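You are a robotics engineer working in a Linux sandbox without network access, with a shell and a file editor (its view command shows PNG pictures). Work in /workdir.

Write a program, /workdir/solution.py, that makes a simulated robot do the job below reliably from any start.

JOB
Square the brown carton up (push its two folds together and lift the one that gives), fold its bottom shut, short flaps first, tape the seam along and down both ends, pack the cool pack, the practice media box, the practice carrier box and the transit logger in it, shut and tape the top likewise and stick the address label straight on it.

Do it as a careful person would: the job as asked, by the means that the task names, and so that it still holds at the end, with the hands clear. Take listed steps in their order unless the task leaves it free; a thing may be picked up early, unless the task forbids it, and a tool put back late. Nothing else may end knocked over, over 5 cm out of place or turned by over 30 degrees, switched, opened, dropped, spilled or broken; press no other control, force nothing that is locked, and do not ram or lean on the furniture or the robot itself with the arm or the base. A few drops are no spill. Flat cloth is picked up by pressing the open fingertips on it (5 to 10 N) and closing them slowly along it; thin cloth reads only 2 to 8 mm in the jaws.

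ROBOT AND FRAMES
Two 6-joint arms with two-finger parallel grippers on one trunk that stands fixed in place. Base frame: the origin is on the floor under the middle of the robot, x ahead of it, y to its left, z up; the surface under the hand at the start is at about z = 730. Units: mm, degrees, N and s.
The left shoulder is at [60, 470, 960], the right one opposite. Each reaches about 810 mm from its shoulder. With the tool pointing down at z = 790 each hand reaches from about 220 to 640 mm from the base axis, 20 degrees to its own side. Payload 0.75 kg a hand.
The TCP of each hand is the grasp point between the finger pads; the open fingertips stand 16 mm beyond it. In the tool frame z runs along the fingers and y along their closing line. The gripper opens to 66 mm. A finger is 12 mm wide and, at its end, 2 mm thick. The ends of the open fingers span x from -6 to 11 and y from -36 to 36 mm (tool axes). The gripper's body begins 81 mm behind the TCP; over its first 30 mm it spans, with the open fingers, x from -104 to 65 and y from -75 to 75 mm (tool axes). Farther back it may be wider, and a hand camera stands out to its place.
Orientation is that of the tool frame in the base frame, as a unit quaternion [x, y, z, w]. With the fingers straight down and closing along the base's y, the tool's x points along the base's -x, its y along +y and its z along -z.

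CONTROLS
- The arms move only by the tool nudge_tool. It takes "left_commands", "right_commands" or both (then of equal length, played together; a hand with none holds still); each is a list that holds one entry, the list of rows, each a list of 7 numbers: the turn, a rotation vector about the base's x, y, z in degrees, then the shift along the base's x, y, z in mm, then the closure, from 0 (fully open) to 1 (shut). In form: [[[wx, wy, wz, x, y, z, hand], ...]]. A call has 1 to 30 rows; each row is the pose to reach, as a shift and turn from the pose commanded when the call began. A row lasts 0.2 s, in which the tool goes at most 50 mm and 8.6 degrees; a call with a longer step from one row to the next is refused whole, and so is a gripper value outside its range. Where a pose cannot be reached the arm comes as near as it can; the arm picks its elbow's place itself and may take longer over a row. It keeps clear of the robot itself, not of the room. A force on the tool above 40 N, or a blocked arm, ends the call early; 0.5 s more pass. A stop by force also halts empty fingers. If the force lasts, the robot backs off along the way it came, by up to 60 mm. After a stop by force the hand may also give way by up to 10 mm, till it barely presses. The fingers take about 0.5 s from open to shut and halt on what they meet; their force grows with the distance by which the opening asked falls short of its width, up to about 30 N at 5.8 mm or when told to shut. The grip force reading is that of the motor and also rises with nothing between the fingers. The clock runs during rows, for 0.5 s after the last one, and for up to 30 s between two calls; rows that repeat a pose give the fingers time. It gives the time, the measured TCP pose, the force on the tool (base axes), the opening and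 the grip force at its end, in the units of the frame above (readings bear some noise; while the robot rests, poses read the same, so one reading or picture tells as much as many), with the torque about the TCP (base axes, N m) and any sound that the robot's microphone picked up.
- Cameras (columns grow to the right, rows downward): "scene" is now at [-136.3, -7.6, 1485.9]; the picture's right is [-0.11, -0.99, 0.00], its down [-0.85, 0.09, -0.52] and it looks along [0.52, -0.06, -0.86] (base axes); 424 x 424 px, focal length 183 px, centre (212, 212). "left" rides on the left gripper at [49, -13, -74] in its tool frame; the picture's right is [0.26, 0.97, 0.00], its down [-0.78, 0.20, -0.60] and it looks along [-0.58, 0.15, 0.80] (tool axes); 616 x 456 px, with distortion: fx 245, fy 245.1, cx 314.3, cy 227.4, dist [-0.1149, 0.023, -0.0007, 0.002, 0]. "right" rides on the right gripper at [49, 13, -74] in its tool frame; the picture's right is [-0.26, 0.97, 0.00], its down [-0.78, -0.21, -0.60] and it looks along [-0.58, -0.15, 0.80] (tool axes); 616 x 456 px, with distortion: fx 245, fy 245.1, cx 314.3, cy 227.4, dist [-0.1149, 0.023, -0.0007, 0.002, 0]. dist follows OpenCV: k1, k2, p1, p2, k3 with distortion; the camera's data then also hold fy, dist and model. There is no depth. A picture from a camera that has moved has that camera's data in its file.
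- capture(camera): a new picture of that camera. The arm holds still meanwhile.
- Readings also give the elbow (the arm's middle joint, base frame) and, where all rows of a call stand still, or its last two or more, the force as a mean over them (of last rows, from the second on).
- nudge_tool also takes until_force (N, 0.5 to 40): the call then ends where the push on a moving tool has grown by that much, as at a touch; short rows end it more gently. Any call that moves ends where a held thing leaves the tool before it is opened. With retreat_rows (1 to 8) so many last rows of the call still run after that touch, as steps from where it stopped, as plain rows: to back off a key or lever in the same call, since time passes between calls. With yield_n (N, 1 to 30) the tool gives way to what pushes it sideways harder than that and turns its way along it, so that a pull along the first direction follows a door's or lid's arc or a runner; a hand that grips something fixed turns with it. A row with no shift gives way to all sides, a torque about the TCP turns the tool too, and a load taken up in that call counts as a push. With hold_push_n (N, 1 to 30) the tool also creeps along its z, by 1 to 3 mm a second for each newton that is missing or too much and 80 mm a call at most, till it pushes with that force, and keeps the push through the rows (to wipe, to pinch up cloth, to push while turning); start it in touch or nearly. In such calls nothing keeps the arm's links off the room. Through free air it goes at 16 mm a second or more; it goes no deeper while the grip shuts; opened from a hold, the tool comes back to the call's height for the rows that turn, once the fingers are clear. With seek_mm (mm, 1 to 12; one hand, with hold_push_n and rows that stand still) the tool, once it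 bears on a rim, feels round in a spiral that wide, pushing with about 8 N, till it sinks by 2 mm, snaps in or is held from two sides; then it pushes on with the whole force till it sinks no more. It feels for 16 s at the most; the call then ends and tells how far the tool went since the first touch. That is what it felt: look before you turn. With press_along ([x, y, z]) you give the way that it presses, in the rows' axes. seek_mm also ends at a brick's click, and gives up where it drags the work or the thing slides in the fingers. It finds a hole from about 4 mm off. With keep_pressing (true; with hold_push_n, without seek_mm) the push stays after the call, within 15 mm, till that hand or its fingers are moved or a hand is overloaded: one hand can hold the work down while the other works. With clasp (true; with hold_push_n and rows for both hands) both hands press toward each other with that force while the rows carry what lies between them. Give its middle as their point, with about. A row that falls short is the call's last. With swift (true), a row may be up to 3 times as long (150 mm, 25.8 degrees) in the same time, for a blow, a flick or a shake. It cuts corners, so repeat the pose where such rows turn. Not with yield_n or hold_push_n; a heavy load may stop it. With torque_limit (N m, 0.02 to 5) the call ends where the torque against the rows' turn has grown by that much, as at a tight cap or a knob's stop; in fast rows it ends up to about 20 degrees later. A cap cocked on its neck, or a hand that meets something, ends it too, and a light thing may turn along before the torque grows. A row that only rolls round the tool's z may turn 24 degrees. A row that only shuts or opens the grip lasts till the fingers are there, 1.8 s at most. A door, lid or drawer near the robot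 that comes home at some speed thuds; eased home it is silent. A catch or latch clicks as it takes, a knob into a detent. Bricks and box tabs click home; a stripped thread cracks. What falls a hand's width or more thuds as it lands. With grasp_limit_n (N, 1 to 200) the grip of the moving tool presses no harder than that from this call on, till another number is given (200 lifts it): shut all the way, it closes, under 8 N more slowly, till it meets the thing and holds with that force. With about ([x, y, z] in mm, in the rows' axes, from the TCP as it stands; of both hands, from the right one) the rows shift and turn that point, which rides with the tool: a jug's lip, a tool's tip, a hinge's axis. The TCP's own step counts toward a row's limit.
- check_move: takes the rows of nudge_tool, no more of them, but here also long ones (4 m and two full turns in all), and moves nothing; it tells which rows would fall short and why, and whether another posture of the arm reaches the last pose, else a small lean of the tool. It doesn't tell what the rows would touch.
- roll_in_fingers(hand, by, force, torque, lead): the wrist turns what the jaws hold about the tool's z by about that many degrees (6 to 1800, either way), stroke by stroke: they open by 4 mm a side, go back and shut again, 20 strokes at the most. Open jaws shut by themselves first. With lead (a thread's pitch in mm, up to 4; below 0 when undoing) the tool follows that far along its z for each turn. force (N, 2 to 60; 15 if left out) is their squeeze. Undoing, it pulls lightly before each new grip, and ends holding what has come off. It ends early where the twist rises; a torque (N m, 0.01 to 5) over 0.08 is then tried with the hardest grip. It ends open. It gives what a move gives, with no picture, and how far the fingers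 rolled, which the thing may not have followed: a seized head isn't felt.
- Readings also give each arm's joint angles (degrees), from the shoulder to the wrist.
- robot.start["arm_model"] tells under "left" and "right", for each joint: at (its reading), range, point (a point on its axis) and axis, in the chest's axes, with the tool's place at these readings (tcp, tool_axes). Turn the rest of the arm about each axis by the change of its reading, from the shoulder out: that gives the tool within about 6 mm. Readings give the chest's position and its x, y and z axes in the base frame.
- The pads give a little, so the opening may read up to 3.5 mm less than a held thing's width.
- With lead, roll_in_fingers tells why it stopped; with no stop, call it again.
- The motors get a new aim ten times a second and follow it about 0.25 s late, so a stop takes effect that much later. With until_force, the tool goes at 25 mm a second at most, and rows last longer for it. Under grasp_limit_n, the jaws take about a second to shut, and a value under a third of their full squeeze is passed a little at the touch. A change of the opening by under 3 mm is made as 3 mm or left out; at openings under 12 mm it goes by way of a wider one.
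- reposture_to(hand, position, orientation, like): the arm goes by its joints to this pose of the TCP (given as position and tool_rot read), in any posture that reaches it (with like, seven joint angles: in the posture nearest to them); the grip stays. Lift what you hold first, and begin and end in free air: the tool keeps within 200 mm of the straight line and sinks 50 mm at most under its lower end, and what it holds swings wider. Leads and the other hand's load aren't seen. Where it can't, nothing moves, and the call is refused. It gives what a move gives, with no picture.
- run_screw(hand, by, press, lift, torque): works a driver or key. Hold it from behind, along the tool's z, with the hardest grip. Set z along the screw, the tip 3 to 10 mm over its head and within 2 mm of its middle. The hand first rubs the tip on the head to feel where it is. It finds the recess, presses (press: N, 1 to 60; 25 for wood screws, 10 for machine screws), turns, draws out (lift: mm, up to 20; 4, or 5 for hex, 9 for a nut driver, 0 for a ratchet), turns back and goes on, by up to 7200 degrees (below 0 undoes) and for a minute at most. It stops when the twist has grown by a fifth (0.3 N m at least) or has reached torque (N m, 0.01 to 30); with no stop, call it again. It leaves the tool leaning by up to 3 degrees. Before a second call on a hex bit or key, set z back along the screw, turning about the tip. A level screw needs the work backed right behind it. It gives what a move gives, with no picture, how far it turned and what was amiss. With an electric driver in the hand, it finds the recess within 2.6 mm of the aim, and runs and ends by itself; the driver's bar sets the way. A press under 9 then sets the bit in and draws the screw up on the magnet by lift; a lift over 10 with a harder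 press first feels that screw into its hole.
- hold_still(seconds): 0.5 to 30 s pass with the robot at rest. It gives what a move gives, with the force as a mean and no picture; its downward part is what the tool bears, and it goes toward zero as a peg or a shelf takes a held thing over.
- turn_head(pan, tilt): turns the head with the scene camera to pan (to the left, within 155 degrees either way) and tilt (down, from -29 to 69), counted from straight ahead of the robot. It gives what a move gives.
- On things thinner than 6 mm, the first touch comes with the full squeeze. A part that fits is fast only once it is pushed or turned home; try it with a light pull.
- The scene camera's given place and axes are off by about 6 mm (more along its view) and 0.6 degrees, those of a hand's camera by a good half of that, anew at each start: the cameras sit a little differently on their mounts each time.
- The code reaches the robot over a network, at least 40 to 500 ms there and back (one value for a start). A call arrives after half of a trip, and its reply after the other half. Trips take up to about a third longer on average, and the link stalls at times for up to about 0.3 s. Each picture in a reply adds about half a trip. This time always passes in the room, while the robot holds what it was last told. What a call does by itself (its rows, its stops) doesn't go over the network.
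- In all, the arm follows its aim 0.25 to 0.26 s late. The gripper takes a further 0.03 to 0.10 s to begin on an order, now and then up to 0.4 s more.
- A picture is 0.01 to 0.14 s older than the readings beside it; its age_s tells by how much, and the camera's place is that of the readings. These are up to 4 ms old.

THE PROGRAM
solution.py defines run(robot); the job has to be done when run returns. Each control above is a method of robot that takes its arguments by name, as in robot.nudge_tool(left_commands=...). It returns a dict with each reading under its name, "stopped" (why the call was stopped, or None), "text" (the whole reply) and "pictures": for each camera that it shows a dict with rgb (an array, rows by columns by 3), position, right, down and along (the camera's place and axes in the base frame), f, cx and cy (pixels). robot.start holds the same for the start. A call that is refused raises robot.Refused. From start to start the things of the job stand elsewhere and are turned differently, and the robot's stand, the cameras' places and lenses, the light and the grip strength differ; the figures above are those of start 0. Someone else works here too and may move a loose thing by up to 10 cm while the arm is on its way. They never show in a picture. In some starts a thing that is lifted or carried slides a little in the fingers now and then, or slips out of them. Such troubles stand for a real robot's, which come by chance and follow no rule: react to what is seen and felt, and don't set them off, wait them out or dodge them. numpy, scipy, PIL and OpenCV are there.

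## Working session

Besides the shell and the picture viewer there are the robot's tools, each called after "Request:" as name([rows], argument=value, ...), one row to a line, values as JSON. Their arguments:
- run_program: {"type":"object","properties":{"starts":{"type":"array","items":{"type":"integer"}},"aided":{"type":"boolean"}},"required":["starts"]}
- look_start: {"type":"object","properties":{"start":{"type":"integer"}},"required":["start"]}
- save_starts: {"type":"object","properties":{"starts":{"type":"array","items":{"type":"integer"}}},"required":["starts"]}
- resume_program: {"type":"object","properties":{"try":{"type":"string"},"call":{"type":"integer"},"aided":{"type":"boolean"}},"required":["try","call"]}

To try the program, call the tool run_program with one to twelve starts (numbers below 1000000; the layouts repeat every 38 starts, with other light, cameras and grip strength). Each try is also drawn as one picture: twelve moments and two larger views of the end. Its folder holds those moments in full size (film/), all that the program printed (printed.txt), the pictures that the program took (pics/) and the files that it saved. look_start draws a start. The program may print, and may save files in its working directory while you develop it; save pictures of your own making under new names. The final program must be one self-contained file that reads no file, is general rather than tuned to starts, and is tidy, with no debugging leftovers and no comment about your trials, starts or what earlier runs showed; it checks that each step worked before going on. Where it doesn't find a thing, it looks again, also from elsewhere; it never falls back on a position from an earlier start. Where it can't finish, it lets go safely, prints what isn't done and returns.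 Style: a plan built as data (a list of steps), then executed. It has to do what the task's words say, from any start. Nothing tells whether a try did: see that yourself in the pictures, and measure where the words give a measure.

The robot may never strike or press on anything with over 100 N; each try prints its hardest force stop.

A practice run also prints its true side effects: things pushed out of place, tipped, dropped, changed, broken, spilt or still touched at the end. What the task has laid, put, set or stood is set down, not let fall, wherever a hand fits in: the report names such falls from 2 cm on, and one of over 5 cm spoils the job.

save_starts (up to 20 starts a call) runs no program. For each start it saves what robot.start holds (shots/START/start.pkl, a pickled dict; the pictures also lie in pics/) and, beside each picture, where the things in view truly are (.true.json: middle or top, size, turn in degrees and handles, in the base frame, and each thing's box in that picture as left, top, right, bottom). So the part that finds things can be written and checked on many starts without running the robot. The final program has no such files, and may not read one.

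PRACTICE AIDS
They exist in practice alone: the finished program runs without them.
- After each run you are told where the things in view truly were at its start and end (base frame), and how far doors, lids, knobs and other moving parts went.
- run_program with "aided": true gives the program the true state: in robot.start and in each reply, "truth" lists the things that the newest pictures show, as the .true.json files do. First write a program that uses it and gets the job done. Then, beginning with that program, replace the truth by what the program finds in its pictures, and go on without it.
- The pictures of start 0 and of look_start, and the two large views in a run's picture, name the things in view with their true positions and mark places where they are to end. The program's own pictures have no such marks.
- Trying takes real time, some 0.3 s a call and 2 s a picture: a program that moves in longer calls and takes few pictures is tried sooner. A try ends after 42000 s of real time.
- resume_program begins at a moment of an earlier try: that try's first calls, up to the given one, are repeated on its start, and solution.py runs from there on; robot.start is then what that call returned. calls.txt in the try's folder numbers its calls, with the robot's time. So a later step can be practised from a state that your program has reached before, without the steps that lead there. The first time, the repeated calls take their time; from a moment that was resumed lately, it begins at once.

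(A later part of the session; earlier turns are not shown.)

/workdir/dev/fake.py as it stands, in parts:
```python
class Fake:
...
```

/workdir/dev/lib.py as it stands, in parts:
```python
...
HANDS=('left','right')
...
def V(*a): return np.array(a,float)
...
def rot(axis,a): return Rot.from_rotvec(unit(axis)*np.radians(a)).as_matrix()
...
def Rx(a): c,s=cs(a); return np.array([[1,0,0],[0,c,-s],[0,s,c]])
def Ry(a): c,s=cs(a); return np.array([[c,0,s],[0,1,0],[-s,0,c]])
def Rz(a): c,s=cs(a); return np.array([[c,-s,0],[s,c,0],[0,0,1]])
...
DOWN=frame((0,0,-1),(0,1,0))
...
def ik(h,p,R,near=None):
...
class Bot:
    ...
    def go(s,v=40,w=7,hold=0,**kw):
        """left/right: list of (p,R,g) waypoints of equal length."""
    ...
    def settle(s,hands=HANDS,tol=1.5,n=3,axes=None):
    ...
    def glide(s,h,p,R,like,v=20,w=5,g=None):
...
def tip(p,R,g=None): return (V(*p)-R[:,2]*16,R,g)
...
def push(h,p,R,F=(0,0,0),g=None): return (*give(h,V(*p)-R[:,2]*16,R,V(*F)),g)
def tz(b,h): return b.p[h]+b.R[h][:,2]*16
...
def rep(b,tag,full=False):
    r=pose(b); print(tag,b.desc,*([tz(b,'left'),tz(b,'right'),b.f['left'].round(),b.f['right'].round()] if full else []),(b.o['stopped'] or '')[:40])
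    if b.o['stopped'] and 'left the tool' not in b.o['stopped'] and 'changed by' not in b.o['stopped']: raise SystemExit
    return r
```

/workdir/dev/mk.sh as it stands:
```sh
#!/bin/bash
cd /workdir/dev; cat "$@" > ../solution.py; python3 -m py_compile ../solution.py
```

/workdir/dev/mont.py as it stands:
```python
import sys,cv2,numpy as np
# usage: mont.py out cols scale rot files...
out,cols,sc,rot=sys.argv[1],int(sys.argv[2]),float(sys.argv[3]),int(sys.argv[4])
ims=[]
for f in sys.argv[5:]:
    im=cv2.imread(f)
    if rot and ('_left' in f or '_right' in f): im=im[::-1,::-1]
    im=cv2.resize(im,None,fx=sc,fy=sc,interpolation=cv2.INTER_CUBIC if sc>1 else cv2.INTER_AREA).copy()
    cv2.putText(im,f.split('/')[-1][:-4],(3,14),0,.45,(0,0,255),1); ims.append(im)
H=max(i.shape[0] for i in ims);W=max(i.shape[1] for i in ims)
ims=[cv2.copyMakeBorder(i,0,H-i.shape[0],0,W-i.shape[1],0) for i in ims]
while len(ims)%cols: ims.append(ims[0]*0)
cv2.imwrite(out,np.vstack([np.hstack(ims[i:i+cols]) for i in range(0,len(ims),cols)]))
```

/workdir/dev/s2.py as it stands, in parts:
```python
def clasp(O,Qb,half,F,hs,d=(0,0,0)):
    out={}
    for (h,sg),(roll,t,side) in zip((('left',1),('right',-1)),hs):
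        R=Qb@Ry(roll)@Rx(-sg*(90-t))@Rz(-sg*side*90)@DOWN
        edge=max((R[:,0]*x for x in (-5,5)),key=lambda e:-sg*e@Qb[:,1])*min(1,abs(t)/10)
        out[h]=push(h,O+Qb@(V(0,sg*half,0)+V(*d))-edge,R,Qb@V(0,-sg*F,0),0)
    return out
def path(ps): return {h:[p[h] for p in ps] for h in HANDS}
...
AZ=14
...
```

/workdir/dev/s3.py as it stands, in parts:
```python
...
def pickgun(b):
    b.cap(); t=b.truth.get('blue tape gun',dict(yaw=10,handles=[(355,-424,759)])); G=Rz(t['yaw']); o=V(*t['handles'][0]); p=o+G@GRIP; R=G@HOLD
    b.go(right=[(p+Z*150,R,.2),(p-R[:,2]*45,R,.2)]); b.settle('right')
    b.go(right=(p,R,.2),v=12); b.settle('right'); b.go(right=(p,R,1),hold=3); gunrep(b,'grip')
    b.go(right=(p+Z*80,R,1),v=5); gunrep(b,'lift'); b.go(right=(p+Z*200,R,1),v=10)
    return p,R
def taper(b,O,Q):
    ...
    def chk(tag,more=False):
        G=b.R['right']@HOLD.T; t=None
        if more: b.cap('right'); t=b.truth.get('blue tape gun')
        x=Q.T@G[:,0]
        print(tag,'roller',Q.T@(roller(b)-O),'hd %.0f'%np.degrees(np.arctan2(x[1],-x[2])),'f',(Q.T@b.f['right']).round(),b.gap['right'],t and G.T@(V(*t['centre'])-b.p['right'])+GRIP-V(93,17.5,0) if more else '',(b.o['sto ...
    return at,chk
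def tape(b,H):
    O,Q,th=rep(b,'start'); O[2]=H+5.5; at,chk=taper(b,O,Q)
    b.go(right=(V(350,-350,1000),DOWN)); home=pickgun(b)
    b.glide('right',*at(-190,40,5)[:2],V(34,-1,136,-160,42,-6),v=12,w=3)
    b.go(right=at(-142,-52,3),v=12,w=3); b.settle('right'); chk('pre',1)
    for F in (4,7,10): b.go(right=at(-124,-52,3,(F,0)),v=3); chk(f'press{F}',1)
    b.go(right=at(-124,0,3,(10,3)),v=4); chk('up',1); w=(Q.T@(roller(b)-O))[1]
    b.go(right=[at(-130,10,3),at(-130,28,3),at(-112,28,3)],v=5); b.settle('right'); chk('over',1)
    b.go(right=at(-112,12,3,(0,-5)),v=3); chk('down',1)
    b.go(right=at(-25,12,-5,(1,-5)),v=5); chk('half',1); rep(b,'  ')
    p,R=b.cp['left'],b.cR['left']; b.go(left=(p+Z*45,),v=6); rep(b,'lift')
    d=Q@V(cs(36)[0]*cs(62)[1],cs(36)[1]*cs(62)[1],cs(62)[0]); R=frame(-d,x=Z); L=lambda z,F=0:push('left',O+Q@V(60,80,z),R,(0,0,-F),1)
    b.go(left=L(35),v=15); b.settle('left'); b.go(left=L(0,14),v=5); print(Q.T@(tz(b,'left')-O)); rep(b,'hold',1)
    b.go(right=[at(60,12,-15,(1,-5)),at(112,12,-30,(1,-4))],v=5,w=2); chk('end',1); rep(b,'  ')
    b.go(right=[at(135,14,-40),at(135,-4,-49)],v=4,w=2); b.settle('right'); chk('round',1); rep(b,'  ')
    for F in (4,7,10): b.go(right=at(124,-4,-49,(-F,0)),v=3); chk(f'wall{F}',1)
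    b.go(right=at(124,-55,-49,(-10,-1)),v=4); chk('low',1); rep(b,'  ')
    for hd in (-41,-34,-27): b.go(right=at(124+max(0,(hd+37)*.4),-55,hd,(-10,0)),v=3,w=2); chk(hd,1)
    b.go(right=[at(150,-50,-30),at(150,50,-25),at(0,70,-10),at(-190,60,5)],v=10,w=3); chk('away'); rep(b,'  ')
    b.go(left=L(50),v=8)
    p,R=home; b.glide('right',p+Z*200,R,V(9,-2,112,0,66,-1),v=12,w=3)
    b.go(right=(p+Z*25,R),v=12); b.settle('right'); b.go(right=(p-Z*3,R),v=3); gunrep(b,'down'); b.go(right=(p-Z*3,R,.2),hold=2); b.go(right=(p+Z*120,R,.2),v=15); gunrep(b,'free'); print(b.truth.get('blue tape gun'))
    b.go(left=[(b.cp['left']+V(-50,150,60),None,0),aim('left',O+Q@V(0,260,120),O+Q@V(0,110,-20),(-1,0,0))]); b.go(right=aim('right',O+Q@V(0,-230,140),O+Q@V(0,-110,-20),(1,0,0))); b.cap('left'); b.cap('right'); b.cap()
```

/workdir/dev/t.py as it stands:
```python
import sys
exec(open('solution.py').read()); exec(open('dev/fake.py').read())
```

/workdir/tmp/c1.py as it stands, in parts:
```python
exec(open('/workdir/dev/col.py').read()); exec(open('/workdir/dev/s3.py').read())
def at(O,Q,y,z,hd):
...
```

Request:
resume_program(try="067_start3", call=84, aided=true)

```text
start 3: the program ran to its end; ended at 153 s after 19 calls; force stops 0; side effects: course carton left bottom is still touched; picture: runs/070_start3/film.png
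truly, at the start (base frame, mm): brown carton middle [420.0, -15.0, 732.0], turned -90.0 degrees; cool pack middle [367.0, 174.0, 742.0], turned 162.0 degrees; brown carton inside top [375.0, -15.0, 808.0], turned -90.0 degrees; practice media box middle [363.0, 392.0, 749.0], turned -106.0 degrees; practice carrier box middle [549.0, 256.0, 743.0], turned -108.0 degrees; transit logger middle [432.0, 276.0, 739.0], turned 107.0 degrees; address label middle [375.0, -535.0, 806.0], turned -90.0 degrees; brown carton back bottom flap middle [331.0, -165.0, 741.0], turned to 0.0 degrees (shut 90.0, open 0.0); brown carton back wall middle [420.0, -165.0, 741.0], turned to 178.0 degrees (shut 90.0, open 0.0); brown carton front bottom flap middle [331.0, -15.0, 732.0], turned to 0.0 degrees (shut 90.0, open 0.0); brown carton left bottom flap middle [335.0, 20.0, 738.0], turned to 0.0 degrees (shut 90.0, open 0.0); brown carton left wall middle [420.0, 20.0, 738.0], turned to 2.0 degrees (shut 90.0, open 0.0); brown carton back top flap middle [509.0, -165.0, 741.0], turned to 0.0 degrees (shut 90.0, open 0.0); brown carton front top flap middle [509.0, -15.0, 732.0], turned to 0.0 degrees (shut 90.0, open 0.0); brown carton left top flap middle [505.0, 20.0, 738.0], turned to 0.0 degrees (shut 90.0, open 0.0); blue tape gun middle [444.0, -391.0, 759.0], turned 10.0 degrees
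truly, at the end (base frame, mm): brown carton middle [278.0, -119.0, 866.0], turned -76.0 degrees; cool pack middle [367.0, 191.0, 742.0], turned 166.0 degrees; brown carton inside top [351.0, -96.0, 910.0], turned -76.0 degrees; practice media box middle [363.0, 392.0, 749.0], turned -106.0 degrees; practice carrier box middle [549.0, 256.0, 743.0], turned -108.0 degrees; transit logger middle [432.0, 276.0, 739.0], turned 107.0 degrees; address label middle [375.0, -535.0, 806.0], turned -90.0 degrees; brown carton right bottom flap middle [371.0, -170.0, 921.0], turned to 88.0 degrees (shut 90.0, open 0.0); brown carton left bottom flap middle [332.0, -27.0, 890.0], turned to 114.4 degrees (shut 90.0, open 0.0); brown carton left wall middle [326.0, 5.0, 855.0], turned to 87.5 degrees (shut 90.0, open 0.0); brown carton back bottom flap middle [412.0, -84.0, 952.0], turned to 22.5 degrees (shut 90.0, open 0.0); brown carton right wall middle [380.0, -212.0, 877.0], turned to 87.5 degrees (shut 90.0, open 0.0); brown carton front bottom flap middle [276.0, -111.0, 955.0], turned to 0.3 degrees (shut 90.0, open 0.0); brown carton back wall middle [428.0, -88.0, 866.0], turned to 92.5 degrees (shut 90.0, open 0.0); brown carton left top flap middle [328.0, -3.0, 771.0], turned to 0.0 degrees (shut 90.0, open 0.0); brown carton front top flap middle [280.0, -127.0, 778.0], turned to 0.1 degrees (shut 90.0, open 0.0)
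truly, parts that move: brown carton back bottom flap turns from 90 (shut) to 0 (open) degrees: 0 at the start, 0 to 44.6 on the way, 22.5 at the end; brown carton back wall turns from 90 (shut) to 0 (open) degrees: 178 at the start, 92.4 to 178 on the way, 92.5 at the end; brown carton front bottom flap turns from 90 (shut) to 0 (open) degrees: 0 at the start, 0 to 0.3 on the way, 0.3 at the end; brown carton left bottom flap turns from 90 (shut) to 0 (open) degrees: 0 at the start, 0 to 114.4 on the way, 114.4 at the end; brown carton left wall turns from 90 (shut) to 0 (open) degrees: 2 at the start, 2 to 87.6 on the way, 87.5 at the end; brown carton back top flap turns from 90 (shut) to 0 (open) degrees: 0 at the start, 0 to 0 on the way, 0 at the end; brown carton front top flap turns from 90 (shut) to 0 (open) degrees: 0 at the start, 0 to 2.3 on the way, 0.1 at the end; brown carton left top flap turns from 90 (shut) to 0 (open) degrees: 0 at the start, 0 to 0 on the way, 0 at the end
start O=[356.5 -99.2 856.3] yaw=17.0 u=[  0.    0.  -57.3] roll=0 th=87.4 bb=44 lb=109 rb=96 
     [-106   99  -13] [-40  81 -12] [ 42 -53  48] [ 17 -85  -6] [ 3. -2. 12.] [ 2.  1. 20.]
[[-90.6  36.8  21.1]
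 [ 37.8  47.2  79.7]
 [ 19.3  80.1 -56.7]]
F0 O=[ 355.5 -100.   856.2] yaw=16.9 u=[  0.    0.  -57.3] roll=0 th=87.4 bb=44 lb=109 rb=96 
     [-107   99  -13] [-41  81 -12] [ 38 -51  50] [ 16 -84  -5] [ 0.  2. 13.] [ 6.  4. -1.]
z5 O=[ 352.6 -101.2  856.4] yaw=16.5 u=[  0.1  -0.  -57.3] roll=-0 th=87.6 bb=43 lb=109 rb=88 ft=2 
     [-106   99  -13] [-41  82 -12] [ 37 -50  54] [ 16 -85  -1] [ 0.  0. 12.] [ 2.  4. -7.]
z15 O=[ 352.3 -102.5  859.3] yaw=16.1 u=[  0.6  -1.2 -57.3] roll=-1 th=87.6 bb=43 lb=110 rb=88 ft=1 
     [-107   99  -13] [-41  82 -12] [ 37 -48  58] [ 16 -83   4] [-2.  1. 13.] [  2.   3. -10.]
30 O=[ 353.  -103.4  866.1] yaw=14.1 u=[  1.2  -5.4 -57. ] roll=-6 th=87.4 bb=27 lb=114 rb=88 
     [-106   97  -15] [-40  83 -13] [ 60 -55  63] [ 17 -80  16] [ 1.  2. 11.] [-9. -2. -2.]
0 O=[ 353.  -103.5  866.1] yaw=14.1 u=[  1.1  -5.4 -57. ] roll=-5 th=87.5 bb=22 lb=114 rb=88 
     [-106   97  -15] [-40  83 -14] [ 90 -79  19] [ 22 -82  19] [ 0.  0. 10.] [-6. -1.  1.]
0 O=[ 353.  -103.6  866.1] yaw=14.1 u=[  1.1  -5.4 -57. ] roll=-6 th=87.5 bb=22 lb=114 rb=88 
     [-106   97  -15] [-40  83 -14] [ 90 -79  38] [ 22 -82  40] [ 1.  1. 11.] [ 2.  0. -4.]
```

```bash
cd /workdir; python dev/mont.py tmp/m.png 3 1 1 $(ls runs/070*/pics/*right.png)
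```

```text
(no output)
```

View /workdir/tmp/m.png

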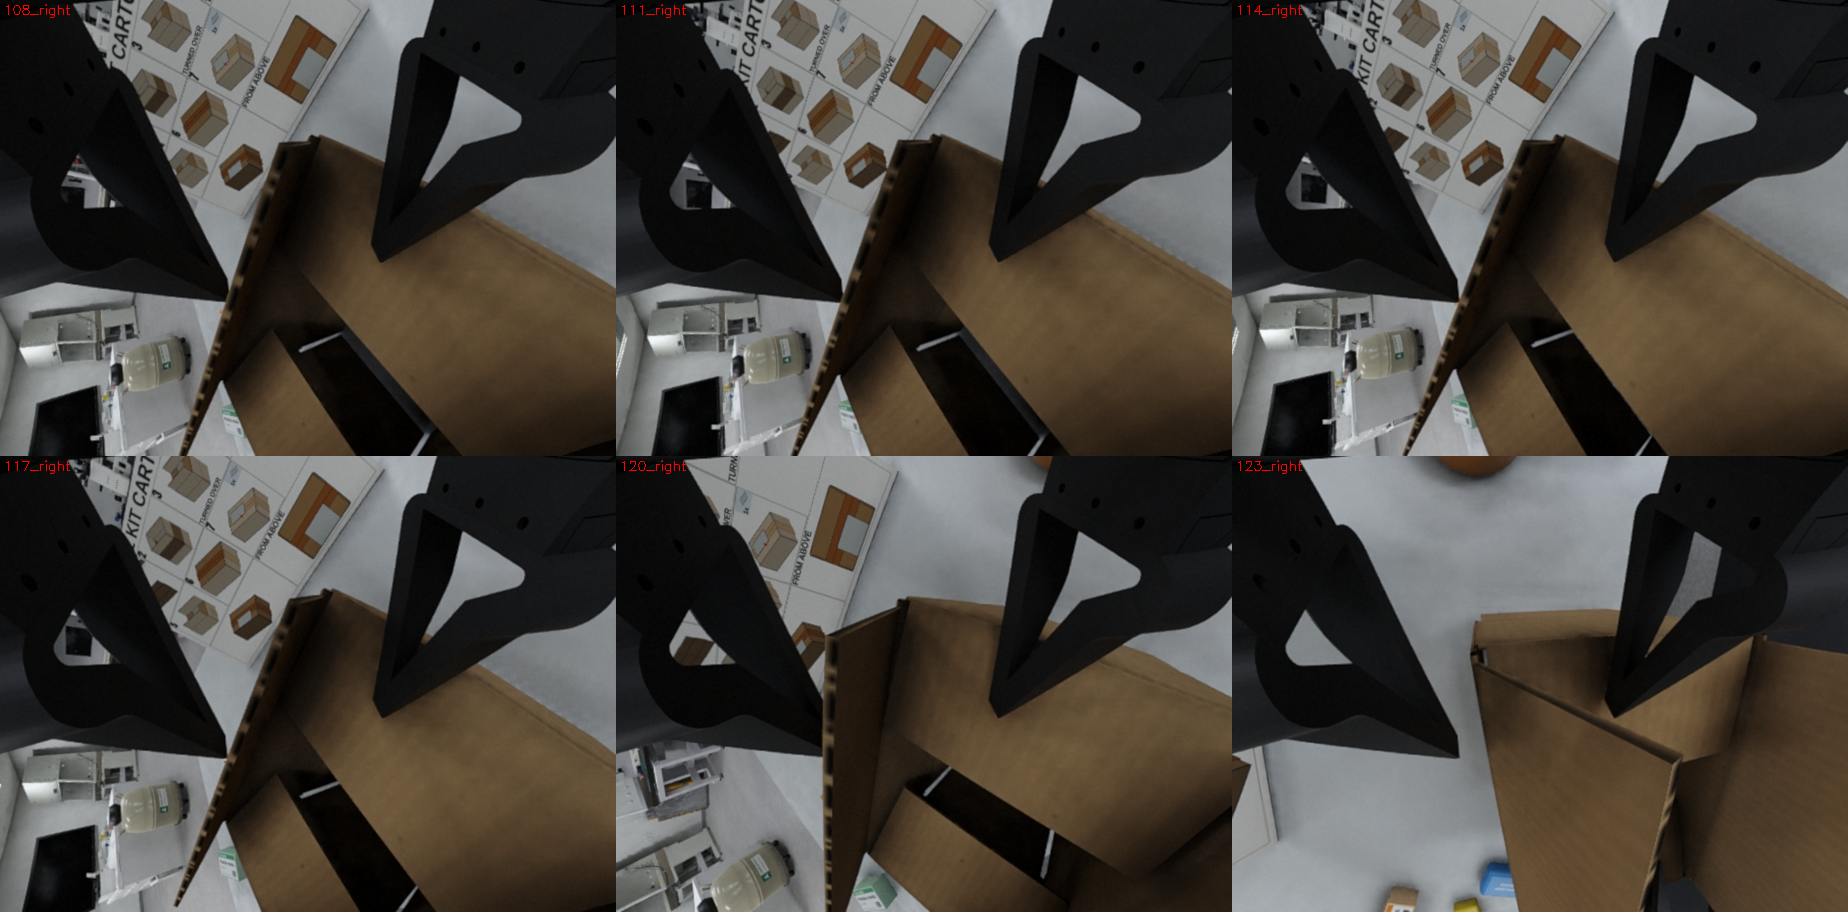

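```bash
cd /workdir; cat > dev/r.py <<'E'
def run(robot):
    b=Bot(robot); H=903; O=V(354.5,-100.2,H+3.75); Q=Rz(17)
    def Rr(psi,x=25,y=-86,z=-8,F=0,tau=22,Fx=0):
        R0=Q@Ry(-tau)@Rx(52)@Rz(-90)@DOWN; T=rot(R0[:,2],-psi)
        return push('right',O+Q@V(x,y,z)+T@Q@Ry(-tau)@X*34,T@R0,Q@V(Fx,0,-F),0)
    def chk(tag):
        O,Q,th=rep(b,tag); z=O[2]; O[2]=H+3.75; print('    ',*[(Q.T@(tz(b,h)+b.R[h][:,1]*s*34-O)).round().astype(int) for h in HANDS for s in (1,-1)],b.f['left'].round(),b.f['right'].round())
    b.cp['right'],b.cR['right'],_=Rr(57,F=13,Fx=-57/25)
    for psi in (40,20,0):
        b.go(right=Rr(psi,F=2,x=18),w=4); chk(psi)
        b.go(right=Rr(psi,z=16,x=18,y=-92),v=6); chk('z16')
        if b.f['right'][2]>-6: break
    b.go(right=Rr(psi,z=50,x=14,y=-150),v=6); chk('out')
E
sh dev/mk.sh lib.py s1.py s2.py s3.py r.py
```

```text
(no output)
```

Request:
resume_program(try="067_start3", call=90, aided=true)

```text
start 3: the program ran to its end; ended at 160 s after 10 calls; force stops 0; side effects: course carton back bottom is still touched; course carton front bottom is still touched; picture: runs/071_start3/film.png
truly, at the start (base frame, mm): brown carton middle [420.0, -15.0, 732.0], turned -90.0 degrees; cool pack middle [367.0, 174.0, 742.0], turned 162.0 degrees; brown carton inside top [375.0, -15.0, 808.0], turned -90.0 degrees; practice media box middle [363.0, 392.0, 749.0], turned -106.0 degrees; practice carrier box middle [549.0, 256.0, 743.0], turned -108.0 degrees; transit logger middle [432.0, 276.0, 739.0], turned 107.0 degrees; address label middle [375.0, -535.0, 806.0], turned -90.0 degrees; brown carton back bottom flap middle [331.0, -165.0, 741.0], turned to 0.0 degrees (shut 90.0, open 0.0); brown carton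 back wall middle [420.0, -165.0, 741.0], turned to 178.0 degrees (shut 90.0, open 0.0); brown carton front bottom flap middle [331.0, -15.0, 732.0], turned to 0.0 degrees (shut 90.0, open 0.0); brown carton left bottom flap middle [335.0, 20.0, 738.0], turned to 0.0 degrees (shut 90.0, open 0.0); brown carton left wall middle [420.0, 20.0, 738.0], turned to 2.0 degrees (shut 90.0, open 0.0); brown carton back top flap middle [509.0, -165.0, 741.0], turned to 0.0 degrees (shut 90.0, open 0.0); brown carton front top flap middle [509.0, -15.0, 732.0], turned to 0.0 degrees (shut 90.0, open 0.0); brown carton left top flap middle [505.0, 20.0, 738.0], turned to 0.0 degrees (shut 90.0, open 0.0); blue tape gun middle [444.0, -391.0, 759.0], turned 10.0 degrees
truly, at the end (base frame, mm): brown carton middle [293.0, -107.0, 856.0], turned -83.0 degrees; cool pack middle [367.0, 191.0, 742.0], turned 166.0 degrees; brown carton inside top [369.0, -97.0, 901.0], turned -83.0 degrees; practice media box middle [363.0, 392.0, 749.0], turned -106.0 degrees; practice carrier box middle [549.0, 256.0, 743.0], turned -108.0 degrees; transit logger middle [432.0, 276.0, 739.0], turned 107.0 degrees; address label middle [375.0, -535.0, 806.0], turned -90.0 degrees; brown carton left bottom flap middle [361.0, -21.0, 904.0], turned to 88.7 degrees (shut 90.0, open 0.0); brown carton back bottom flap middle [415.0, -85.0, 932.0], turned to 50.0 degrees (shut 90.0, open 0.0); brown carton front bottom flap middle [326.0, -103.0, 925.0], turned to 61.3 degrees (shut 90.0, open 0.0); brown carton left wall middle [355.0, 17.0, 856.0], turned to 92.3 degrees (shut 90.0, open 0.0); brown carton right bottom flap middle [376.0, -168.0, 904.0], turned to 88.9 degrees (shut 90.0, open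 0.0); brown carton back wall middle [444.0, -82.0, 856.0], turned to 87.7 degrees (shut 90.0, open 0.0); brown carton right wall middle [383.0, -205.0, 856.0], turned to 92.3 degrees (shut 90.0, open 0.0); brown carton left top flap middle [355.0, 17.0, 772.0], turned to -0.0 degrees (shut 90.0, open 0.0); brown carton back top flap middle [442.0, -82.0, 768.0], turned to 2.8 degrees (shut 90.0, open 0.0)
truly, parts that move: brown carton back bottom flap turns from 90 (shut) to 0 (open) degrees: 0 at the start, 0 to 52 on the way, 50 at the end; brown carton back wall turns from 90 (shut) to 0 (open) degrees: 178 at the start, 87.6 to 178 on the way, 87.7 at the end; brown carton front bottom flap turns from 90 (shut) to 0 (open) degrees: 0 at the start, 0 to 61.3 on the way, 61.3 at the end; brown carton left bottom flap turns from 90 (shut) to 0 (open) degrees: 0 at the start, 0 to 109.1 on the way, 88.7 at the end; brown carton left wall turns from 90 (shut) to 0 (open) degrees: 2 at the start, 2 to 92.4 on the way, 92.3 at the end; brown carton back top flap turns from 90 (shut) to 0 (open) degrees: 0 at the start, 0 to 3.2 on the way, 2.8 at the end; brown carton front top flap turns from 90 (shut) to 0 (open) degrees: 0 at the start, 0 to 0 on the way, 0 at the end; brown carton left top flap turns from 90 (shut) to 0 (open) degrees: 0 at the start, 0 to 0 on the way, -0 at the end
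40 O=[365.6 -96.8 856.2] yaw=9.5 u=[  0.1  -0.1 -57.3] roll=-0 th=92.4 bb=50 fb=57 lb=88 rb=94 
     [-27  39  32] [40 28 32] [ 45 -51  47] [ 14 -83  -4] [-4. -1. 10.] [-1.  1.  2.]
z16 O=[ 364.1 -100.5  860.1] yaw=7.9 u=[  0.5  -2.  -57.3] roll=-2 th=92.4 bb=52 fb=60 lb=88 rb=88 
     [-25  42  32] [42 32 32] [ 47 -48  55] [ 14 -81   5] [-4. -1. 11.] [  3.   7. -10.]
20 O=[368.5 -94.2 856.2] yaw=7.0 u=[  0.   -0.1 -57.3] roll=-0 th=92.3 bb=50 fb=61 lb=88 rb=94 bt=2 
     [-24  39  30] [44 31 30] [ 65 -65  38] [ 15 -88  -2] [-1. -1.  8.] [-5. -4.  5.]
z16 O=[368.6 -94.2 856.3] yaw=7.0 u=[  0.    0.  -57.3] roll=0 th=92.3 bb=50 fb=61 lb=88 rb=88 
     [-23  39  30] [44 31 30] [ 66 -69  50] [ 16 -93  11] [-2. -1. 10.] [ 0.  1. -4.]
out O=[368.6 -94.2 856.2] yaw=7.0 u=[  0.1   0.1 -57.3] roll=0 th=92.3 bb=50 fb=61 lb=88 rb=88 bt=2 
     [-23  39  30] [44 31 30] [  73 -126   87] [  23 -150   47] [-2. -0.  9.] [ 1. -0. -5.]
```

```bash
cd /workdir
python - <<'E'
s=open('dev/s2.py').read()
s+='''def align(b,to,yaw,dz=20,lift=8):
    O,Q,th=rep(b,'align'); c=lambda O,Q,half=113.5,F=7:clasp(O,Q@Rz(th-90),half,F,((0,20,-1),(0,20,-1)),(0,0,dz))
    T=V(*to,O[2]); Q1=Rz(yaw)
    b.go(**path([c(O+Z*100,Q,180,0),c(O,Q,140,0)]),v=25); b.settle()
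    b.go(**c(O,Q),v=6); rep(b,'clasp',1)
    b.go(**path([c(O+Z*lift*2,Q),c(T+Z*lift*2,Q1)]),v=8,w=2); O2,Q2,th=rep(b,'moved',1)
    T[:2]+=(T-O2)[:2]; Q1=Q1@Q2.T@Q1
    b.go(**path([c(T+Z*lift*2,Q1),c(T,Q1)]),v=5,w=2); rep(b,'down',1)
    b.go(**path([c(T,Q1,145,0),c(T+Z*120,Q1,190,0)]),v=15); return rep(b,'free',1)
def straddle(b,H):
    O,Q,th=rep(b,'straddle'); O[2]=H+3.75
    def L(x,y,z,F=0): return push('left',O+Q@V(x,y,z),Q@Rz(-AZ)@Rx(-22)@Rz(90+AZ)@DOWN,Q@V(0,0,-F),0)
    b.go(left=[L(0,100,110),L(0,70,60)],v=25); b.settle('left'); b.go(left=L(0,70,2,12),v=6); rep(b,'flat',1)
'''
open('dev/s2.py','w').write(s)
s=open('dev/s3.py').read()
s=s.replace("""b.go(right=(V(350,-350,1000),DOWN)); home=pickgun(b)""","""b.glide('right',V(380,-400,1000),DOWN,V(9,-2,112,0,66,-1)); home=pickgun(b)""")
s=s.replace("""(b.o['stopped'] or '')[:50])
    return at,chk""","""(b.o['stopped'] or '')[:50])
        if b.o['stopped'] or b.gap['right']<10 or 'short' in b.o['text']: raise SystemExit
    return at,chk""")
open('dev/s3.py','w').write(s)
E
cat > dev/r.py <<'E'
def run(robot):
    b=Bot(robot); H=903; O,Q,th=rep(b,'s'); O[2]=H+3.75
    R=b.R['left']; b.go(left=push('left',O+Q@V(-10,35,2),R,(0,0,-10),0),v=6); rep(b,'flat',1)
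    b.go(left=tip(O+Q@V(-10,35,70),R),v=8); b.go(left=tip(O+Q@V(0,160,120),R))
    align(b,(355,-100),14); straddle(b,H); tape(b,H)
E
sh dev/mk.sh lib.py s1.py s2.py s3.py r.py; tail -3 runs/071_start3/calls.txt
python - <<'E'
exec(open('solution.py').read()); exec(open('dev/fake.py').read())
S=[V(368,-94,856),Rz(7),92]
def rep(b,tag,full=False):
    if tag=='moved': S[:2]=V(355,-100,856),Rz(14)
    return S[0].copy(),S[1],S[2]
ql=ik('left',V(370,-55,950),Rx(-22)@Rz(90)@DOWN,V(60,0,130,0,30,150))
qr=ik('right',V(430,-240,980),Rz(17)@Ry(-22)@Rx(52)@Rz(-70)@DOWN,V(20,0,130,70,50,20)); print(ql,qr)
Fake.obs0=Fake.obs
def obs(s):
    o=s.obs0(); o['right_finger_gap']=max(20,o['right_finger_gap']); return o
Fake.obs=obs
import builtins
def print(*a,**k):
    if 'WARN' in str(a[0]) or 'LIMIT' in str(a[0]): builtins.print(*a)
run(Fake(ql,qr))
E
```

```text
98 156.7 s capture
99 159.9 s nudge_tool
100 160.1 s capture
[ 55.4  42.5  48.6  13.   71.  143.1] [ 10.1  11.3 108.4  62.1  66.5  22. ]
  WARN straddle:300 left margin 16 step 27 q5 26 [ 57  31  63  11  70 159] -> [ 57  31  63  11  70 159]
```

Request:
resume_program(try="071_start3", call=99, aided=true)

```text
start 3: the program ran to its end; ended at 234 s after 43 calls; force stops 1, the hardest at 47 N; side effects: course carton back bottom is still touched; course carton front bottom is still touched; picture: runs/072_start3/film.png
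truly, at the start (base frame, mm): brown carton middle [420.0, -15.0, 732.0], turned -90.0 degrees; cool pack middle [367.0, 174.0, 742.0], turned 162.0 degrees; brown carton inside top [375.0, -15.0, 808.0], turned -90.0 degrees; practice media box middle [363.0, 392.0, 749.0], turned -106.0 degrees; practice carrier box middle [549.0, 256.0, 743.0], turned -108.0 degrees; transit logger middle [432.0, 276.0, 739.0], turned 107.0 degrees; address label middle [375.0, -535.0, 806.0], turned -90.0 degrees; brown carton back bottom flap middle [331.0, -165.0, 741.0], turned to 0.0 degrees (shut 90.0, open 0.0); brown carton back wall middle [420.0, -165.0, 741.0], turned to 178.0 degrees (shut 90.0, open 0.0); brown carton front bottom flap middle [331.0, -15.0, 732.0], turned to 0.0 degrees (shut 90.0, open 0.0); brown carton left bottom flap middle [335.0, 20.0, 738.0], turned to 0.0 degrees (shut 90.0, open 0.0); brown carton left wall middle [420.0, 20.0, 738.0], turned to 2.0 degrees (shut 90.0, open 0.0); brown carton back top flap middle [509.0, -165.0, 741.0], turned to 0.0 degrees (shut 90.0, open 0.0); brown carton front top flap middle [509.0, -15.0, 732.0], turned to 0.0 degrees (shut 90.0, open 0.0); brown carton left top flap middle [505.0, 20.0, 738.0], turned to 0.0 degrees (shut 90.0, open 0.0); blue tape gun middle [444.0, -391.0, 759.0], turned 10.0 degrees
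truly, at the end (base frame, mm): brown carton middle [286.0, -119.0, 856.0], turned -76.0 degrees; cool pack middle [367.0, 191.0, 742.0], turned 166.0 degrees; brown carton inside top [360.0, -100.0, 901.0], turned -76.0 degrees; practice media box middle [363.0, 392.0, 749.0], turned -106.0 degrees; practice carrier box middle [549.0, 256.0, 743.0], turned -108.0 degrees; transit logger middle [432.0, 276.0, 739.0], turned 107.0 degrees; address label middle [375.0, -535.0, 806.0], turned -90.0 degrees; brown carton left bottom flap middle [343.0, -26.0, 903.0], turned to 89.6 degrees (shut 90.0, open 0.0); brown carton left wall middle [332.0, 11.0, 856.0], turned to 92.0 degrees (shut 90.0, open 0.0); brown carton front bottom flap middle [322.0, -110.0, 915.0], turned to 78.0 degrees (shut 90.0, open 0.0); brown carton back bottom flap middle [396.0, -85.0, 908.0], turned to 88.4 degrees (shut 90.0, open 0.0); brown carton right bottom flap middle [376.0, -169.0, 904.0], turned to 89.5 degrees (shut 90.0, open 0.0); brown carton left top flap middle [332.0, 11.0, 772.0], turned to -0.0 degrees (shut 90.0, open 0.0); brown carton right wall middle [387.0, -206.0, 856.0], turned to 92.0 degrees (shut 90.0, open 0.0); brown carton front top flap middle [285.0, -119.0, 768.0], turned to -1.8 degrees (shut 90.0, open 0.0); brown carton right top flap middle [387.0, -206.0, 772.0], turned to 0.1 degrees (shut 90.0, open 0.0)
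truly, parts that move: brown carton back bottom flap turns from 90 (shut) to 0 (open) degrees: 0 at the start, 0 to 90.3 on the way, 88.4 at the end; brown carton back wall turns from 90 (shut) to 0 (open) degrees: 178 at the start, 87.6 to 178 on the way, 88 at the end; brown carton front bottom flap turns from 90 (shut) to 0 (open) degrees: 0 at the start, 0 to 90.3 on the way, 78 at the end; brown carton left bottom flap turns from 90 (shut) to 0 (open) degrees: 0 at the start, 0 to 90 on the way, 89.6 at the end; brown carton left wall turns from 90 (shut) to 0 (open) degrees: 2 at the start, 2 to 92.4 on the way, 92 at the end; brown carton back top flap turns from 90 (shut) to 0 (open) degrees: 0 at the start, -0.9 to 3.2 on the way, 3 at the end; brown carton front top flap turns from 90 (shut) to 0 (open) degrees: 0 at the start, -1.9 to 0 on the way, -1.8 at the end; brown carton left top flap turns from 90 (shut) to 0 (open) degrees: 0 at the start, 0 to 0 on the way, -0 at the end
s O=[368.6 -94.2 856.2] yaw=7.0 u=[  0.1   0.1 -57.3] roll=0 th=92.3 bb=50 fb=61 lb=88 rb=88 bt=2 
flat O=[363.5 -94.  856.2] yaw=7.4 u=[  0.    0.1 -57.3] roll=0 th=92.4 bb=90 fb=90 lb=90 rb=90 [367.7 -55.6 907.1] [ 432.8 -225.1  973.5] [ 1. -1. 25.] [ 1.  0. -5.] 
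align O=[362.6 -88.2 856.3] yaw=7.1 u=[  0.    0.  -57.3] roll=0 th=92.1 bb=47 fb=47 lb=88 rb=88 
clasp O=[363.4 -84.  857.7] yaw=7.9 u=[ -0.2   0.7 -57.3] roll=1 th=92.1 bb=47 fb=47 lb=88 rb=88 [343.7  26.2 883.5] [ 379.1 -202.5  871.6] [-6. 12.  2.] [-2. -8.  1.] 
moved O=[353.8 -98.  856.3] yaw=14.5 u=[  0.    0.  -57.3] roll=-0 th=92.1 bb=47 fb=47 lb=88 rb=88 [327.1  11.6 889.5] [ 386.4 -212.2  886.7] [ 3.  4. -7.] [-2. -9.  2.] 
down O=[354.3 -98.5 856.7] yaw=14.2 u=[  0.    0.1 -57.3] roll=0 th=92.1 bb=47 fb=47 lb=88 rb=88 [325.9  10.8 882.1] [ 386.7 -212.9  872.4] [-5. 12.  4.] [ 2. -8.  1.] 
free O=[354.3 -97.3 856.3] yaw=14.3 u=[  0.   -0.  -57.3] roll=-0 th=92.0 bb=47 fb=47 lb=88 rb=88 [305.1  79.5 997.7] [ 406.4 -285.   982.7] [ 3. -4. -3.] [ 0.  0. -4.] 
straddle O=[354.3 -97.3 856.3] yaw=14.3 u=[  0.   -0.  -57.3] roll=-0 th=92.0 bb=47 fb=47 lb=88 rb=88 
flat O=[358.5 -96.5 856.2] yaw=14.2 u=[ -0.1   0.1 -57.3] roll=0 th=92.0 bb=90 fb=81 lb=90 rb=90 ft=-1 [336.7 -30.9 910.1] [ 406.3 -285.2  983. ] [-2.  4. 23.] [ 0.  1. -4.] 
start O=[358.5 -96.5 856.2] yaw=14.2 u=[ -0.1   0.1 -57.3] roll=0 th=92.0 bb=90 fb=81 lb=90 rb=90 ft=-1 
STOP stopped in row 4 (right hand): the force on the tool passed its limit at 47 N (the reading
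grip roller [ 586.4 -418.5  762.4] slip [ 15.1 -31.4  -3.1] f [0. 0. 2.] m [-0.01, 0.18, 0.05] gap 0.0  []
lift roller [ 581.1 -418.9  826.9] slip [ 22.1 -31.9 -70.8] f [ 0.  0. -4.] m [-0.03, -0.14, 0.03] gap 0.0  []
pre roller [   0.1 -141.5  -53.1] hd 3 f [ 1. -1.  3.] 0.0 None
```

```bash
cd /workdir; head -32 runs/072_start3/printed.txt | cut -c1-220
```

```text
s O=[368.6 -94.2 856.2] yaw=7.0 u=[  0.1   0.1 -57.3] roll=0 th=92.3 bb=50 fb=61 lb=88 rb=88 bt=2 
flat O=[363.5 -94.  856.2] yaw=7.4 u=[  0.    0.1 -57.3] roll=0 th=92.4 bb=90 fb=90 lb=90 rb=90 [367.7 -55.6 907.1] [ 432.8 -225.1  973.5] [ 1. -1. 25.] [ 1.  0. -5.] 
align O=[362.6 -88.2 856.3] yaw=7.1 u=[  0.    0.  -57.3] roll=0 th=92.1 bb=47 fb=47 lb=88 rb=88 
clasp O=[363.4 -84.  857.7] yaw=7.9 u=[ -0.2   0.7 -57.3] roll=1 th=92.1 bb=47 fb=47 lb=88 rb=88 [343.7  26.2 883.5] [ 379.1 -202.5  871.6] [-6. 12.  2.] [-2. -8.  1.] 
moved O=[353.8 -98.  856.3] yaw=14.5 u=[  0.    0.  -57.3] roll=-0 th=92.1 bb=47 fb=47 lb=88 rb=88 [327.1  11.6 889.5] [ 386.4 -212.2  886.7] [ 3.  4. -7.] [-2. -9.  2.] 
down O=[354.3 -98.5 856.7] yaw=14.2 u=[  0.    0.1 -57.3] roll=0 th=92.1 bb=47 fb=47 lb=88 rb=88 [325.9  10.8 882.1] [ 386.7 -212.9  872.4] [-5. 12.  4.] [ 2. -8.  1.] 
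free O=[354.3 -97.3 856.3] yaw=14.3 u=[  0.   -0.  -57.3] roll=-0 th=92.0 bb=47 fb=47 lb=88 rb=88 [305.1  79.5 997.7] [ 406.4 -285.   982.7] [ 3. -4. -3.] [ 0.  0. -4.] 
straddle O=[354.3 -97.3 856.3] yaw=14.3 u=[  0.   -0.  -57.3] roll=-0 th=92.0 bb=47 fb=47 lb=88 rb=88 
flat O=[358.5 -96.5 856.2] yaw=14.2 u=[ -0.1   0.1 -57.3] roll=0 th=92.0 bb=90 fb=81 lb=90 rb=90 ft=-1 [336.7 -30.9 910.1] [ 406.3 -285.2  983. ] [-2.  4. 23.] [ 0.  1. -4.] 
start O=[358.5 -96.5 856.2] yaw=14.2 u=[ -0.1   0.1 -57.3] roll=0 th=92.0 bb=90 fb=81 lb=90 rb=90 ft=-1 
STOP stopped in row 4 (right hand): the force on the tool passed its limit at 47 N (the reading
grip roller [ 586.4 -418.5  762.4] slip [ 15.1 -31.4  -3.1] f [0. 0. 2.] m [-0.01, 0.18, 0.05] gap 0.0  []
lift roller [ 581.1 -418.9  826.9] slip [ 22.1 -31.9 -70.8] f [ 0.  0. -4.] m [-0.03, -0.14, 0.03] gap 0.0  []
pre roller [   0.1 -141.5  -53.1] hd 3 f [ 1. -1.  3.] 0.0 None 
```

```bash
cd /workdir; sed -i 's/dict(yaw=10,handles=\[(355,-424,759)\])/dict(yaw=9,handles=[(361,-453,759)])/' dev/s3.py; sed -i 's/Q@Rz(-AZ)@Rx(-22)@Rz(90+AZ)@DOWN/Q@Rz(-8)@Rx(-22)@Rz(90)@DOWN/' dev/s2.py; sed -n 100,128p runs/072_start3/calls.txt | tr '\n' ';'
cat > dev/r.py <<'E'
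def run(robot):
    b=Bot(robot); H=903; straddle(b,H); tape(b,H)
E
sh dev/mk.sh lib.py s1.py s2.py s3.py r.py
```

```text
100 160.1 s capture;101 163.1 s nudge_tool;102 163.3 s capture;103 166.8 s nudge_tool;104 168.4 s nudge_tool;105 168.6 s capture;106 172.0 s nudge_tool;107 173.0 s nudge_tool;108 173.9 s nudge_tool;109 174.8 s nudge_tool;110 176.9 s nudge_tool;111 177.1 s capture;112 179.4 s nudge_tool;113 179.6 s capture;114 181.4 s nudge_tool;115 181.6 s capture;116 185.1 s nudge_tool;117 185.3 s capture;118 185.6 s capture;119 188.6 s nudge_tool;120 189.5 s nudge_tool;121 193.2 s nudge_tool;122 193.5 s capture;123 193.8 s capture;124 198.7 s nudge_tool;125 199.0 s capture;126 201.0 s nudge_tool;127 201.9 s nudge_tool;128 202.8 s nudge_tool;
```

Request:
resume_program(try="072_start3", call=116, aided=true)

```text
start 3: the program ran to its end; ended at 364 s after 97 calls; force stops 3, the hardest at 40 N; side effects: none; picture: runs/073_start3/film.png
truly, at the start (base frame, mm): brown carton middle [420.0, -15.0, 732.0], turned -90.0 degrees; cool pack middle [367.0, 174.0, 742.0], turned 162.0 degrees; brown carton inside top [375.0, -15.0, 808.0], turned -90.0 degrees; practice media box middle [363.0, 392.0, 749.0], turned -106.0 degrees; practice carrier box middle [549.0, 256.0, 743.0], turned -108.0 degrees; transit logger middle [432.0, 276.0, 739.0], turned 107.0 degrees; address label middle [375.0, -535.0, 806.0], turned -90.0 degrees; brown carton back bottom flap middle [331.0, -165.0, 741.0], turned to 0.0 degrees (shut 90.0, open 0.0); brown carton back wall middle [420.0, -165.0, 741.0], turned to 178.0 degrees (shut 90.0, open 0.0); brown carton front bottom flap middle [331.0, -15.0, 732.0], turned to 0.0 degrees (shut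 90.0, open 0.0); brown carton left bottom flap middle [335.0, 20.0, 738.0], turned to 0.0 degrees (shut 90.0, open 0.0); brown carton left wall middle [420.0, 20.0, 738.0], turned to 2.0 degrees (shut 90.0, open 0.0); brown carton back top flap middle [509.0, -165.0, 741.0], turned to 0.0 degrees (shut 90.0, open 0.0); brown carton front top flap middle [509.0, -15.0, 732.0], turned to 0.0 degrees (shut 90.0, open 0.0); brown carton left top flap middle [505.0, 20.0, 738.0], turned to 0.0 degrees (shut 90.0, open 0.0); blue tape gun middle [444.0, -391.0, 759.0], turned 10.0 degrees
truly, at the end (base frame, mm): brown carton middle [289.0, -122.0, 856.0], turned -78.0 degrees; cool pack middle [367.0, 191.0, 742.0], turned 166.0 degrees; brown carton inside top [364.0, -106.0, 901.0], turned -78.0 degrees; practice media box middle [363.0, 392.0, 749.0], turned -106.0 degrees; practice carrier box middle [549.0, 256.0, 743.0], turned -108.0 degrees; transit logger middle [432.0, 276.0, 739.0], turned 107.0 degrees; address label middle [374.0, -537.0, 806.0], turned -89.0 degrees; brown carton right bottom flap middle [378.0, -175.0, 904.0], turned to 88.6 degrees (shut 90.0, open 0.0); brown carton right wall middle [387.0, -212.0, 856.0], turned to 92.1 degrees (shut 90.0, open 0.0); brown carton left bottom flap middle [349.0, -31.0, 904.0], turned to 88.7 degrees (shut 90.0, open 0.0); brown carton left wall middle [339.0, 6.0, 856.0], turned to 92.1 degrees (shut 90.0, open 0.0); brown carton front bottom flap middle [317.0, -116.0, 932.0], turned to 49.1 degrees (shut 90.0, open 0.0); brown carton back bottom flap middle [408.0, -91.0, 930.0], turned to 52.9 degrees (shut 90.0, open 0.0); brown carton right top flap middle [387.0, -212.0, 772.0], turned to 0.0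 degrees (shut 90.0, open 0.0); brown carton back wall middle [438.0, -84.0, 856.0], turned to 87.9 degrees (shut 90.0, open 0.0); brown carton left top flap middle [339.0, 6.0, 772.0], turned to -0.0 degrees (shut 90.0, open 0.0)
truly, parts that move: brown carton back bottom flap turns from 90 (shut) to 0 (open) degrees: 0 at the start, 0 to 90.3 on the way, 52.9 at the end; brown carton back wall turns from 90 (shut) to 0 (open) degrees: 178 at the start, 87.6 to 178 on the way, 87.9 at the end; brown carton front bottom flap turns from 90 (shut) to 0 (open) degrees: 0 at the start, 0 to 90.3 on the way, 49.1 at the end; brown carton left bottom flap turns from 90 (shut) to 0 (open) degrees: 0 at the start, 0 to 90 on the way, 88.7 at the end; brown carton left wall turns from 90 (shut) to 0 (open) degrees: 2 at the start, 2 to 92.4 on the way, 92.1 at the end; brown carton back top flap turns from 90 (shut) to 0 (open) degrees: 0 at the start, 0 to 0 on the way, 0 at the end; brown carton front top flap turns from 90 (shut) to 0 (open) degrees: 0 at the start, -0.6 to 3.1 on the way, 1.4 at the end; brown carton left top flap turns from 90 (shut) to 0 (open) degrees: 0 at the start, 0 to 0 on the way, -0 at the end
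[-12.   -1.3 -26.1] 
up roller [  -4.9 -114.6   -7.6] hd 2 f [ 1. -3. -9.] 22.6 [-12.5   0.2 -25. ] 
over roller [   0.8 -110.3   26.8] hd 3 f [ 0.  3. -7.] 21.6 [ -8.5  -2.2 -24.2] 
down roller [  -0.6 -115.4   10.6] hd 2 f [-1.  0. -0.] 21.6 [ -9.   -3.  -24.8] 
half roller [ -0.7 -26.6   9.5] hd -5 f [-1. -4. -0.] 21.6 [ -7.6  -3.3 -22.9] 
   O=[356.5 -98.2 856.2] yaw=14.2 u=[ -0.1   0.1 -57.3] roll=0 th=92.4 bb=90 fb=84 lb=89 rb=89 
lift O=[356.9 -98.2 856.2] yaw=14.1 u=[ -0.    0.  -57.3] roll=0 th=92.4 bb=90 fb=52 lb=89 rb=89 
[57.5 83.2  0.7]
hold O=[363.9 -98.2 856.2] yaw=11.2 u=[ -0.1   0.  -57.3] roll=0 th=92.4 bb=90 fb=52 lb=90 rb=90 [391.8  -1.7 909.2] [ 382.  -133.6 1102.5] [ 4. -3. 17.] [-1. -4. -2.] 
end roller [ -1.2 116.7  -0.3] hd -29 f [ -2. -10.  -5.] 21.6 [ -9.1  -2.  -18. ] 
   O=[364.5 -97.9 856.2] yaw=11.1 u=[ -0.    0.1 -57.3] roll=0 th=92.4 bb=90 fb=52 lb=90 rb=90 
round roller [ -0.6 134.2  -9.7] hd -50 f [ 3. 10. -3.] 21.6 [ -9.4  -1.4 -17.6] 
   O=[364.5 -97.9 856.2] yaw=11.1 u=[ -0.    0.1 -57.3] roll=0 th=92.4 bb=90 fb=52 lb=90 rb=90 
wall4 roller [  1.  117.2 -21.4] hd -51 f [ 3. 10. -7.] 21.6 [ -9.2  -1.9 -17.6] 
wall7 roller [  2.  114.8 -20.7] hd -51 f [ 3. 15. -6.] 21.6 [ -8.2  -2.4 -17.4] 
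SOUND rip
wall10 roller [  7.4 108.9 -21.9] hd -50 f [ 3. 11. -6.] 22.3 [ -7.5  -4.6 -17.7] 
SOUND rip
low roller [  6.6 106.1 -56.7] hd -49 f [-0.  6. -2.] 22.6 [ -6.5  -5.9 -17.7] 
   O=[364.5 -98.  856.2] yaw=11.1 u=[ -0.    0.  -57.3] roll=0 th=92.4 bb=90 fb=52 lb=90 rb=90 
-41 roller [  2.6 104.4 -64.3] hd -45 f [ 3. 19. -5.] 22.8 [ -6.9  -5.9 -18.5] 
-34 roller [  1.7 109.3 -60.4] hd -37 f [ 3. 18. -4.] 22.8 [ -6.3  -6.6 -18.2] 
-27 roller [  2.3 115.4 -57. ] hd -30 f [ 2. 18. -2.] 22.8 [ -5.8  -7.7 -18.3] 
SOUND snap
away roller [  -1.1 -190.2   66.3] hd 5 f [ 6.  4. -3.] 21.6  
   O=[ 364.7 -102.8  856.2] yaw=11.9 u=[ -0.1   0.  -57.3] roll=0 th=92.3 bb=90 fb=49 lb=90 rb=90 
STOP stopped in row 10 (right hand): the force on the tool passed its limit at 40 N (the readin
down roller [ 601.7 -449.6  787.8] slip [ -2.3   3.6 -22.3] f [-1. -0.  7.] m [0.38, -0.02, 0.03] gap 21.6 stopped in row 10 (right hand): the force on the tool passed []
free roller [ 589.5 -449.   869.1] slip [  15.1    5.  -112.6] f [-0.  0. -4.] m [0.04, -0.09, -0.04] gap 52.8  []
{'name': 'blue tape gun', 'centre': [458.0, -414.0, 759.0], 'size': [307.0, 125.0, 58.0], 'yaw': 8.0, 'tilt': 0, 'foot_top_z': [730.0, 788.0], 'handles': [[367.0, -444.0, 759.0]]}
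```

```bash
cd /workdir; head -22 runs/073_start3/printed.txt | cut -c1-200; python dev/mont.py tmp/m.png 3 1 1 $(ls runs/073*/pics/*t.png | tail -9)
```

```text
straddle O=[354.3 -97.3 856.3] yaw=14.3 u=[  0.   -0.  -57.3] roll=-0 th=92.0 bb=47 fb=47 lb=88 rb=88 
flat O=[356.5 -96.5 856.2] yaw=14.2 u=[ -0.1   0.1 -57.3] roll=0 th=92.0 bb=90 fb=89 lb=90 rb=90 [337.7 -29.  907.3] [ 406.1 -285.1  982.9] [-3.  4. 23.] [ 0.  1. -4.] 
start O=[356.5 -96.5 856.2] yaw=14.2 u=[ -0.1   0.1 -57.3] roll=0 th=92.0 bb=90 fb=89 lb=90 rb=90 
STOP stopped in row 4 (right hand): the force on the tool passed its limit at 40 N (the reading
STOP stopped in row 4 (right hand): the force on the tool passed its limit at 40 N (the reading
grip roller [ 605.3 -442.3  792.2] slip [ -6.9   3.4 -24.9] f [-0. -1.  5.] m [0.41, 0.12, 0.06] gap 21.6 stopped in row 4 (right hand): the force on the tool passed  []
lift roller [ 586.6 -448.9  822.1] slip [ -6.4   2.6 -23.6] f [-1.  2. -9.] m [-0.05, 0.05, -0.02] gap 21.6  []
pre roller [   0.1 -141.4  -52.5] hd 3 f [0. 0. 0.] 21.6 [-10.9  -2.8 -26.2] 
press4 roller [  -4.7 -129.9  -57.6] hd 1 f [-3. -7. -2.] 21.6 [-10.5  -2.6 -26.3] 
press7 roller [  -4.1 -127.7  -57.5] hd 1 f [-3. -7. -3.] 21.6 [-11.3  -2.4 -25.7] 
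press10 roller [  -6.1 -121.8  -57.2] hd 1 f [-3. -8. -3.] 22.1 [-12.   -1.3 -26.1] 
up roller [  -4.9 -114.6   -7.6] hd 2 f [ 1. -3. -9.] 22.6 [-12.5   0.2 -25. ] 
over roller [   0.8 -110.3   26.8] hd 3 f [ 0.  3. -7.] 21.6 [ -8.5  -2.2 -24.2] 
down roller [  -0.6 -115.4   10.6] hd 2 f [-1.  0. -0.] 21.6 [ -9.   -3.  -24.8] 
half roller [ -0.7 -26.6   9.5] hd -5 f [-1. -4. -0.] 21.6 [ -7.6  -3.3 -22.9] 
   O=[356.5 -98.2 856.2] yaw=14.2 u=[ -0.1   0.1 -57.3] roll=0 th=92.4 bb=90 fb=84 lb=89 rb=89 
lift O=[356.9 -98.2 856.2] yaw=14.1 u=[ -0.    0.  -57.3] roll=0 th=92.4 bb=90 fb=52 lb=89 rb=89 
[57.5 83.2  0.7]
hold O=[363.9 -98.2 856.2] yaw=11.2 u=[ -0.1   0.  -57.3] roll=0 th=92.4 bb=90 fb=52 lb=90 rb=90 [391.8  -1.7 909.2] [ 382.  -133.6 1102.5] [ 4. -3. 17.] [-1. -4. -2.] 
end roller [ -1.2 116.7  -0.3] hd -29 f [ -2. -10.  -5.] 21.6 [ -9.1  -2.  -18. ] 
   O=[364.5 -97.9 856.2] yaw=11.1 u=[ -0.    0.1 -57.3] roll=0 th=92.4 bb=90 fb=52 lb=90 rb=90 
round roller [ -0.6 134.2  -9.7] hd -50 f [ 3. 10. -3.] 21.6 [ -9.4  -1.4 -17.6] 
```

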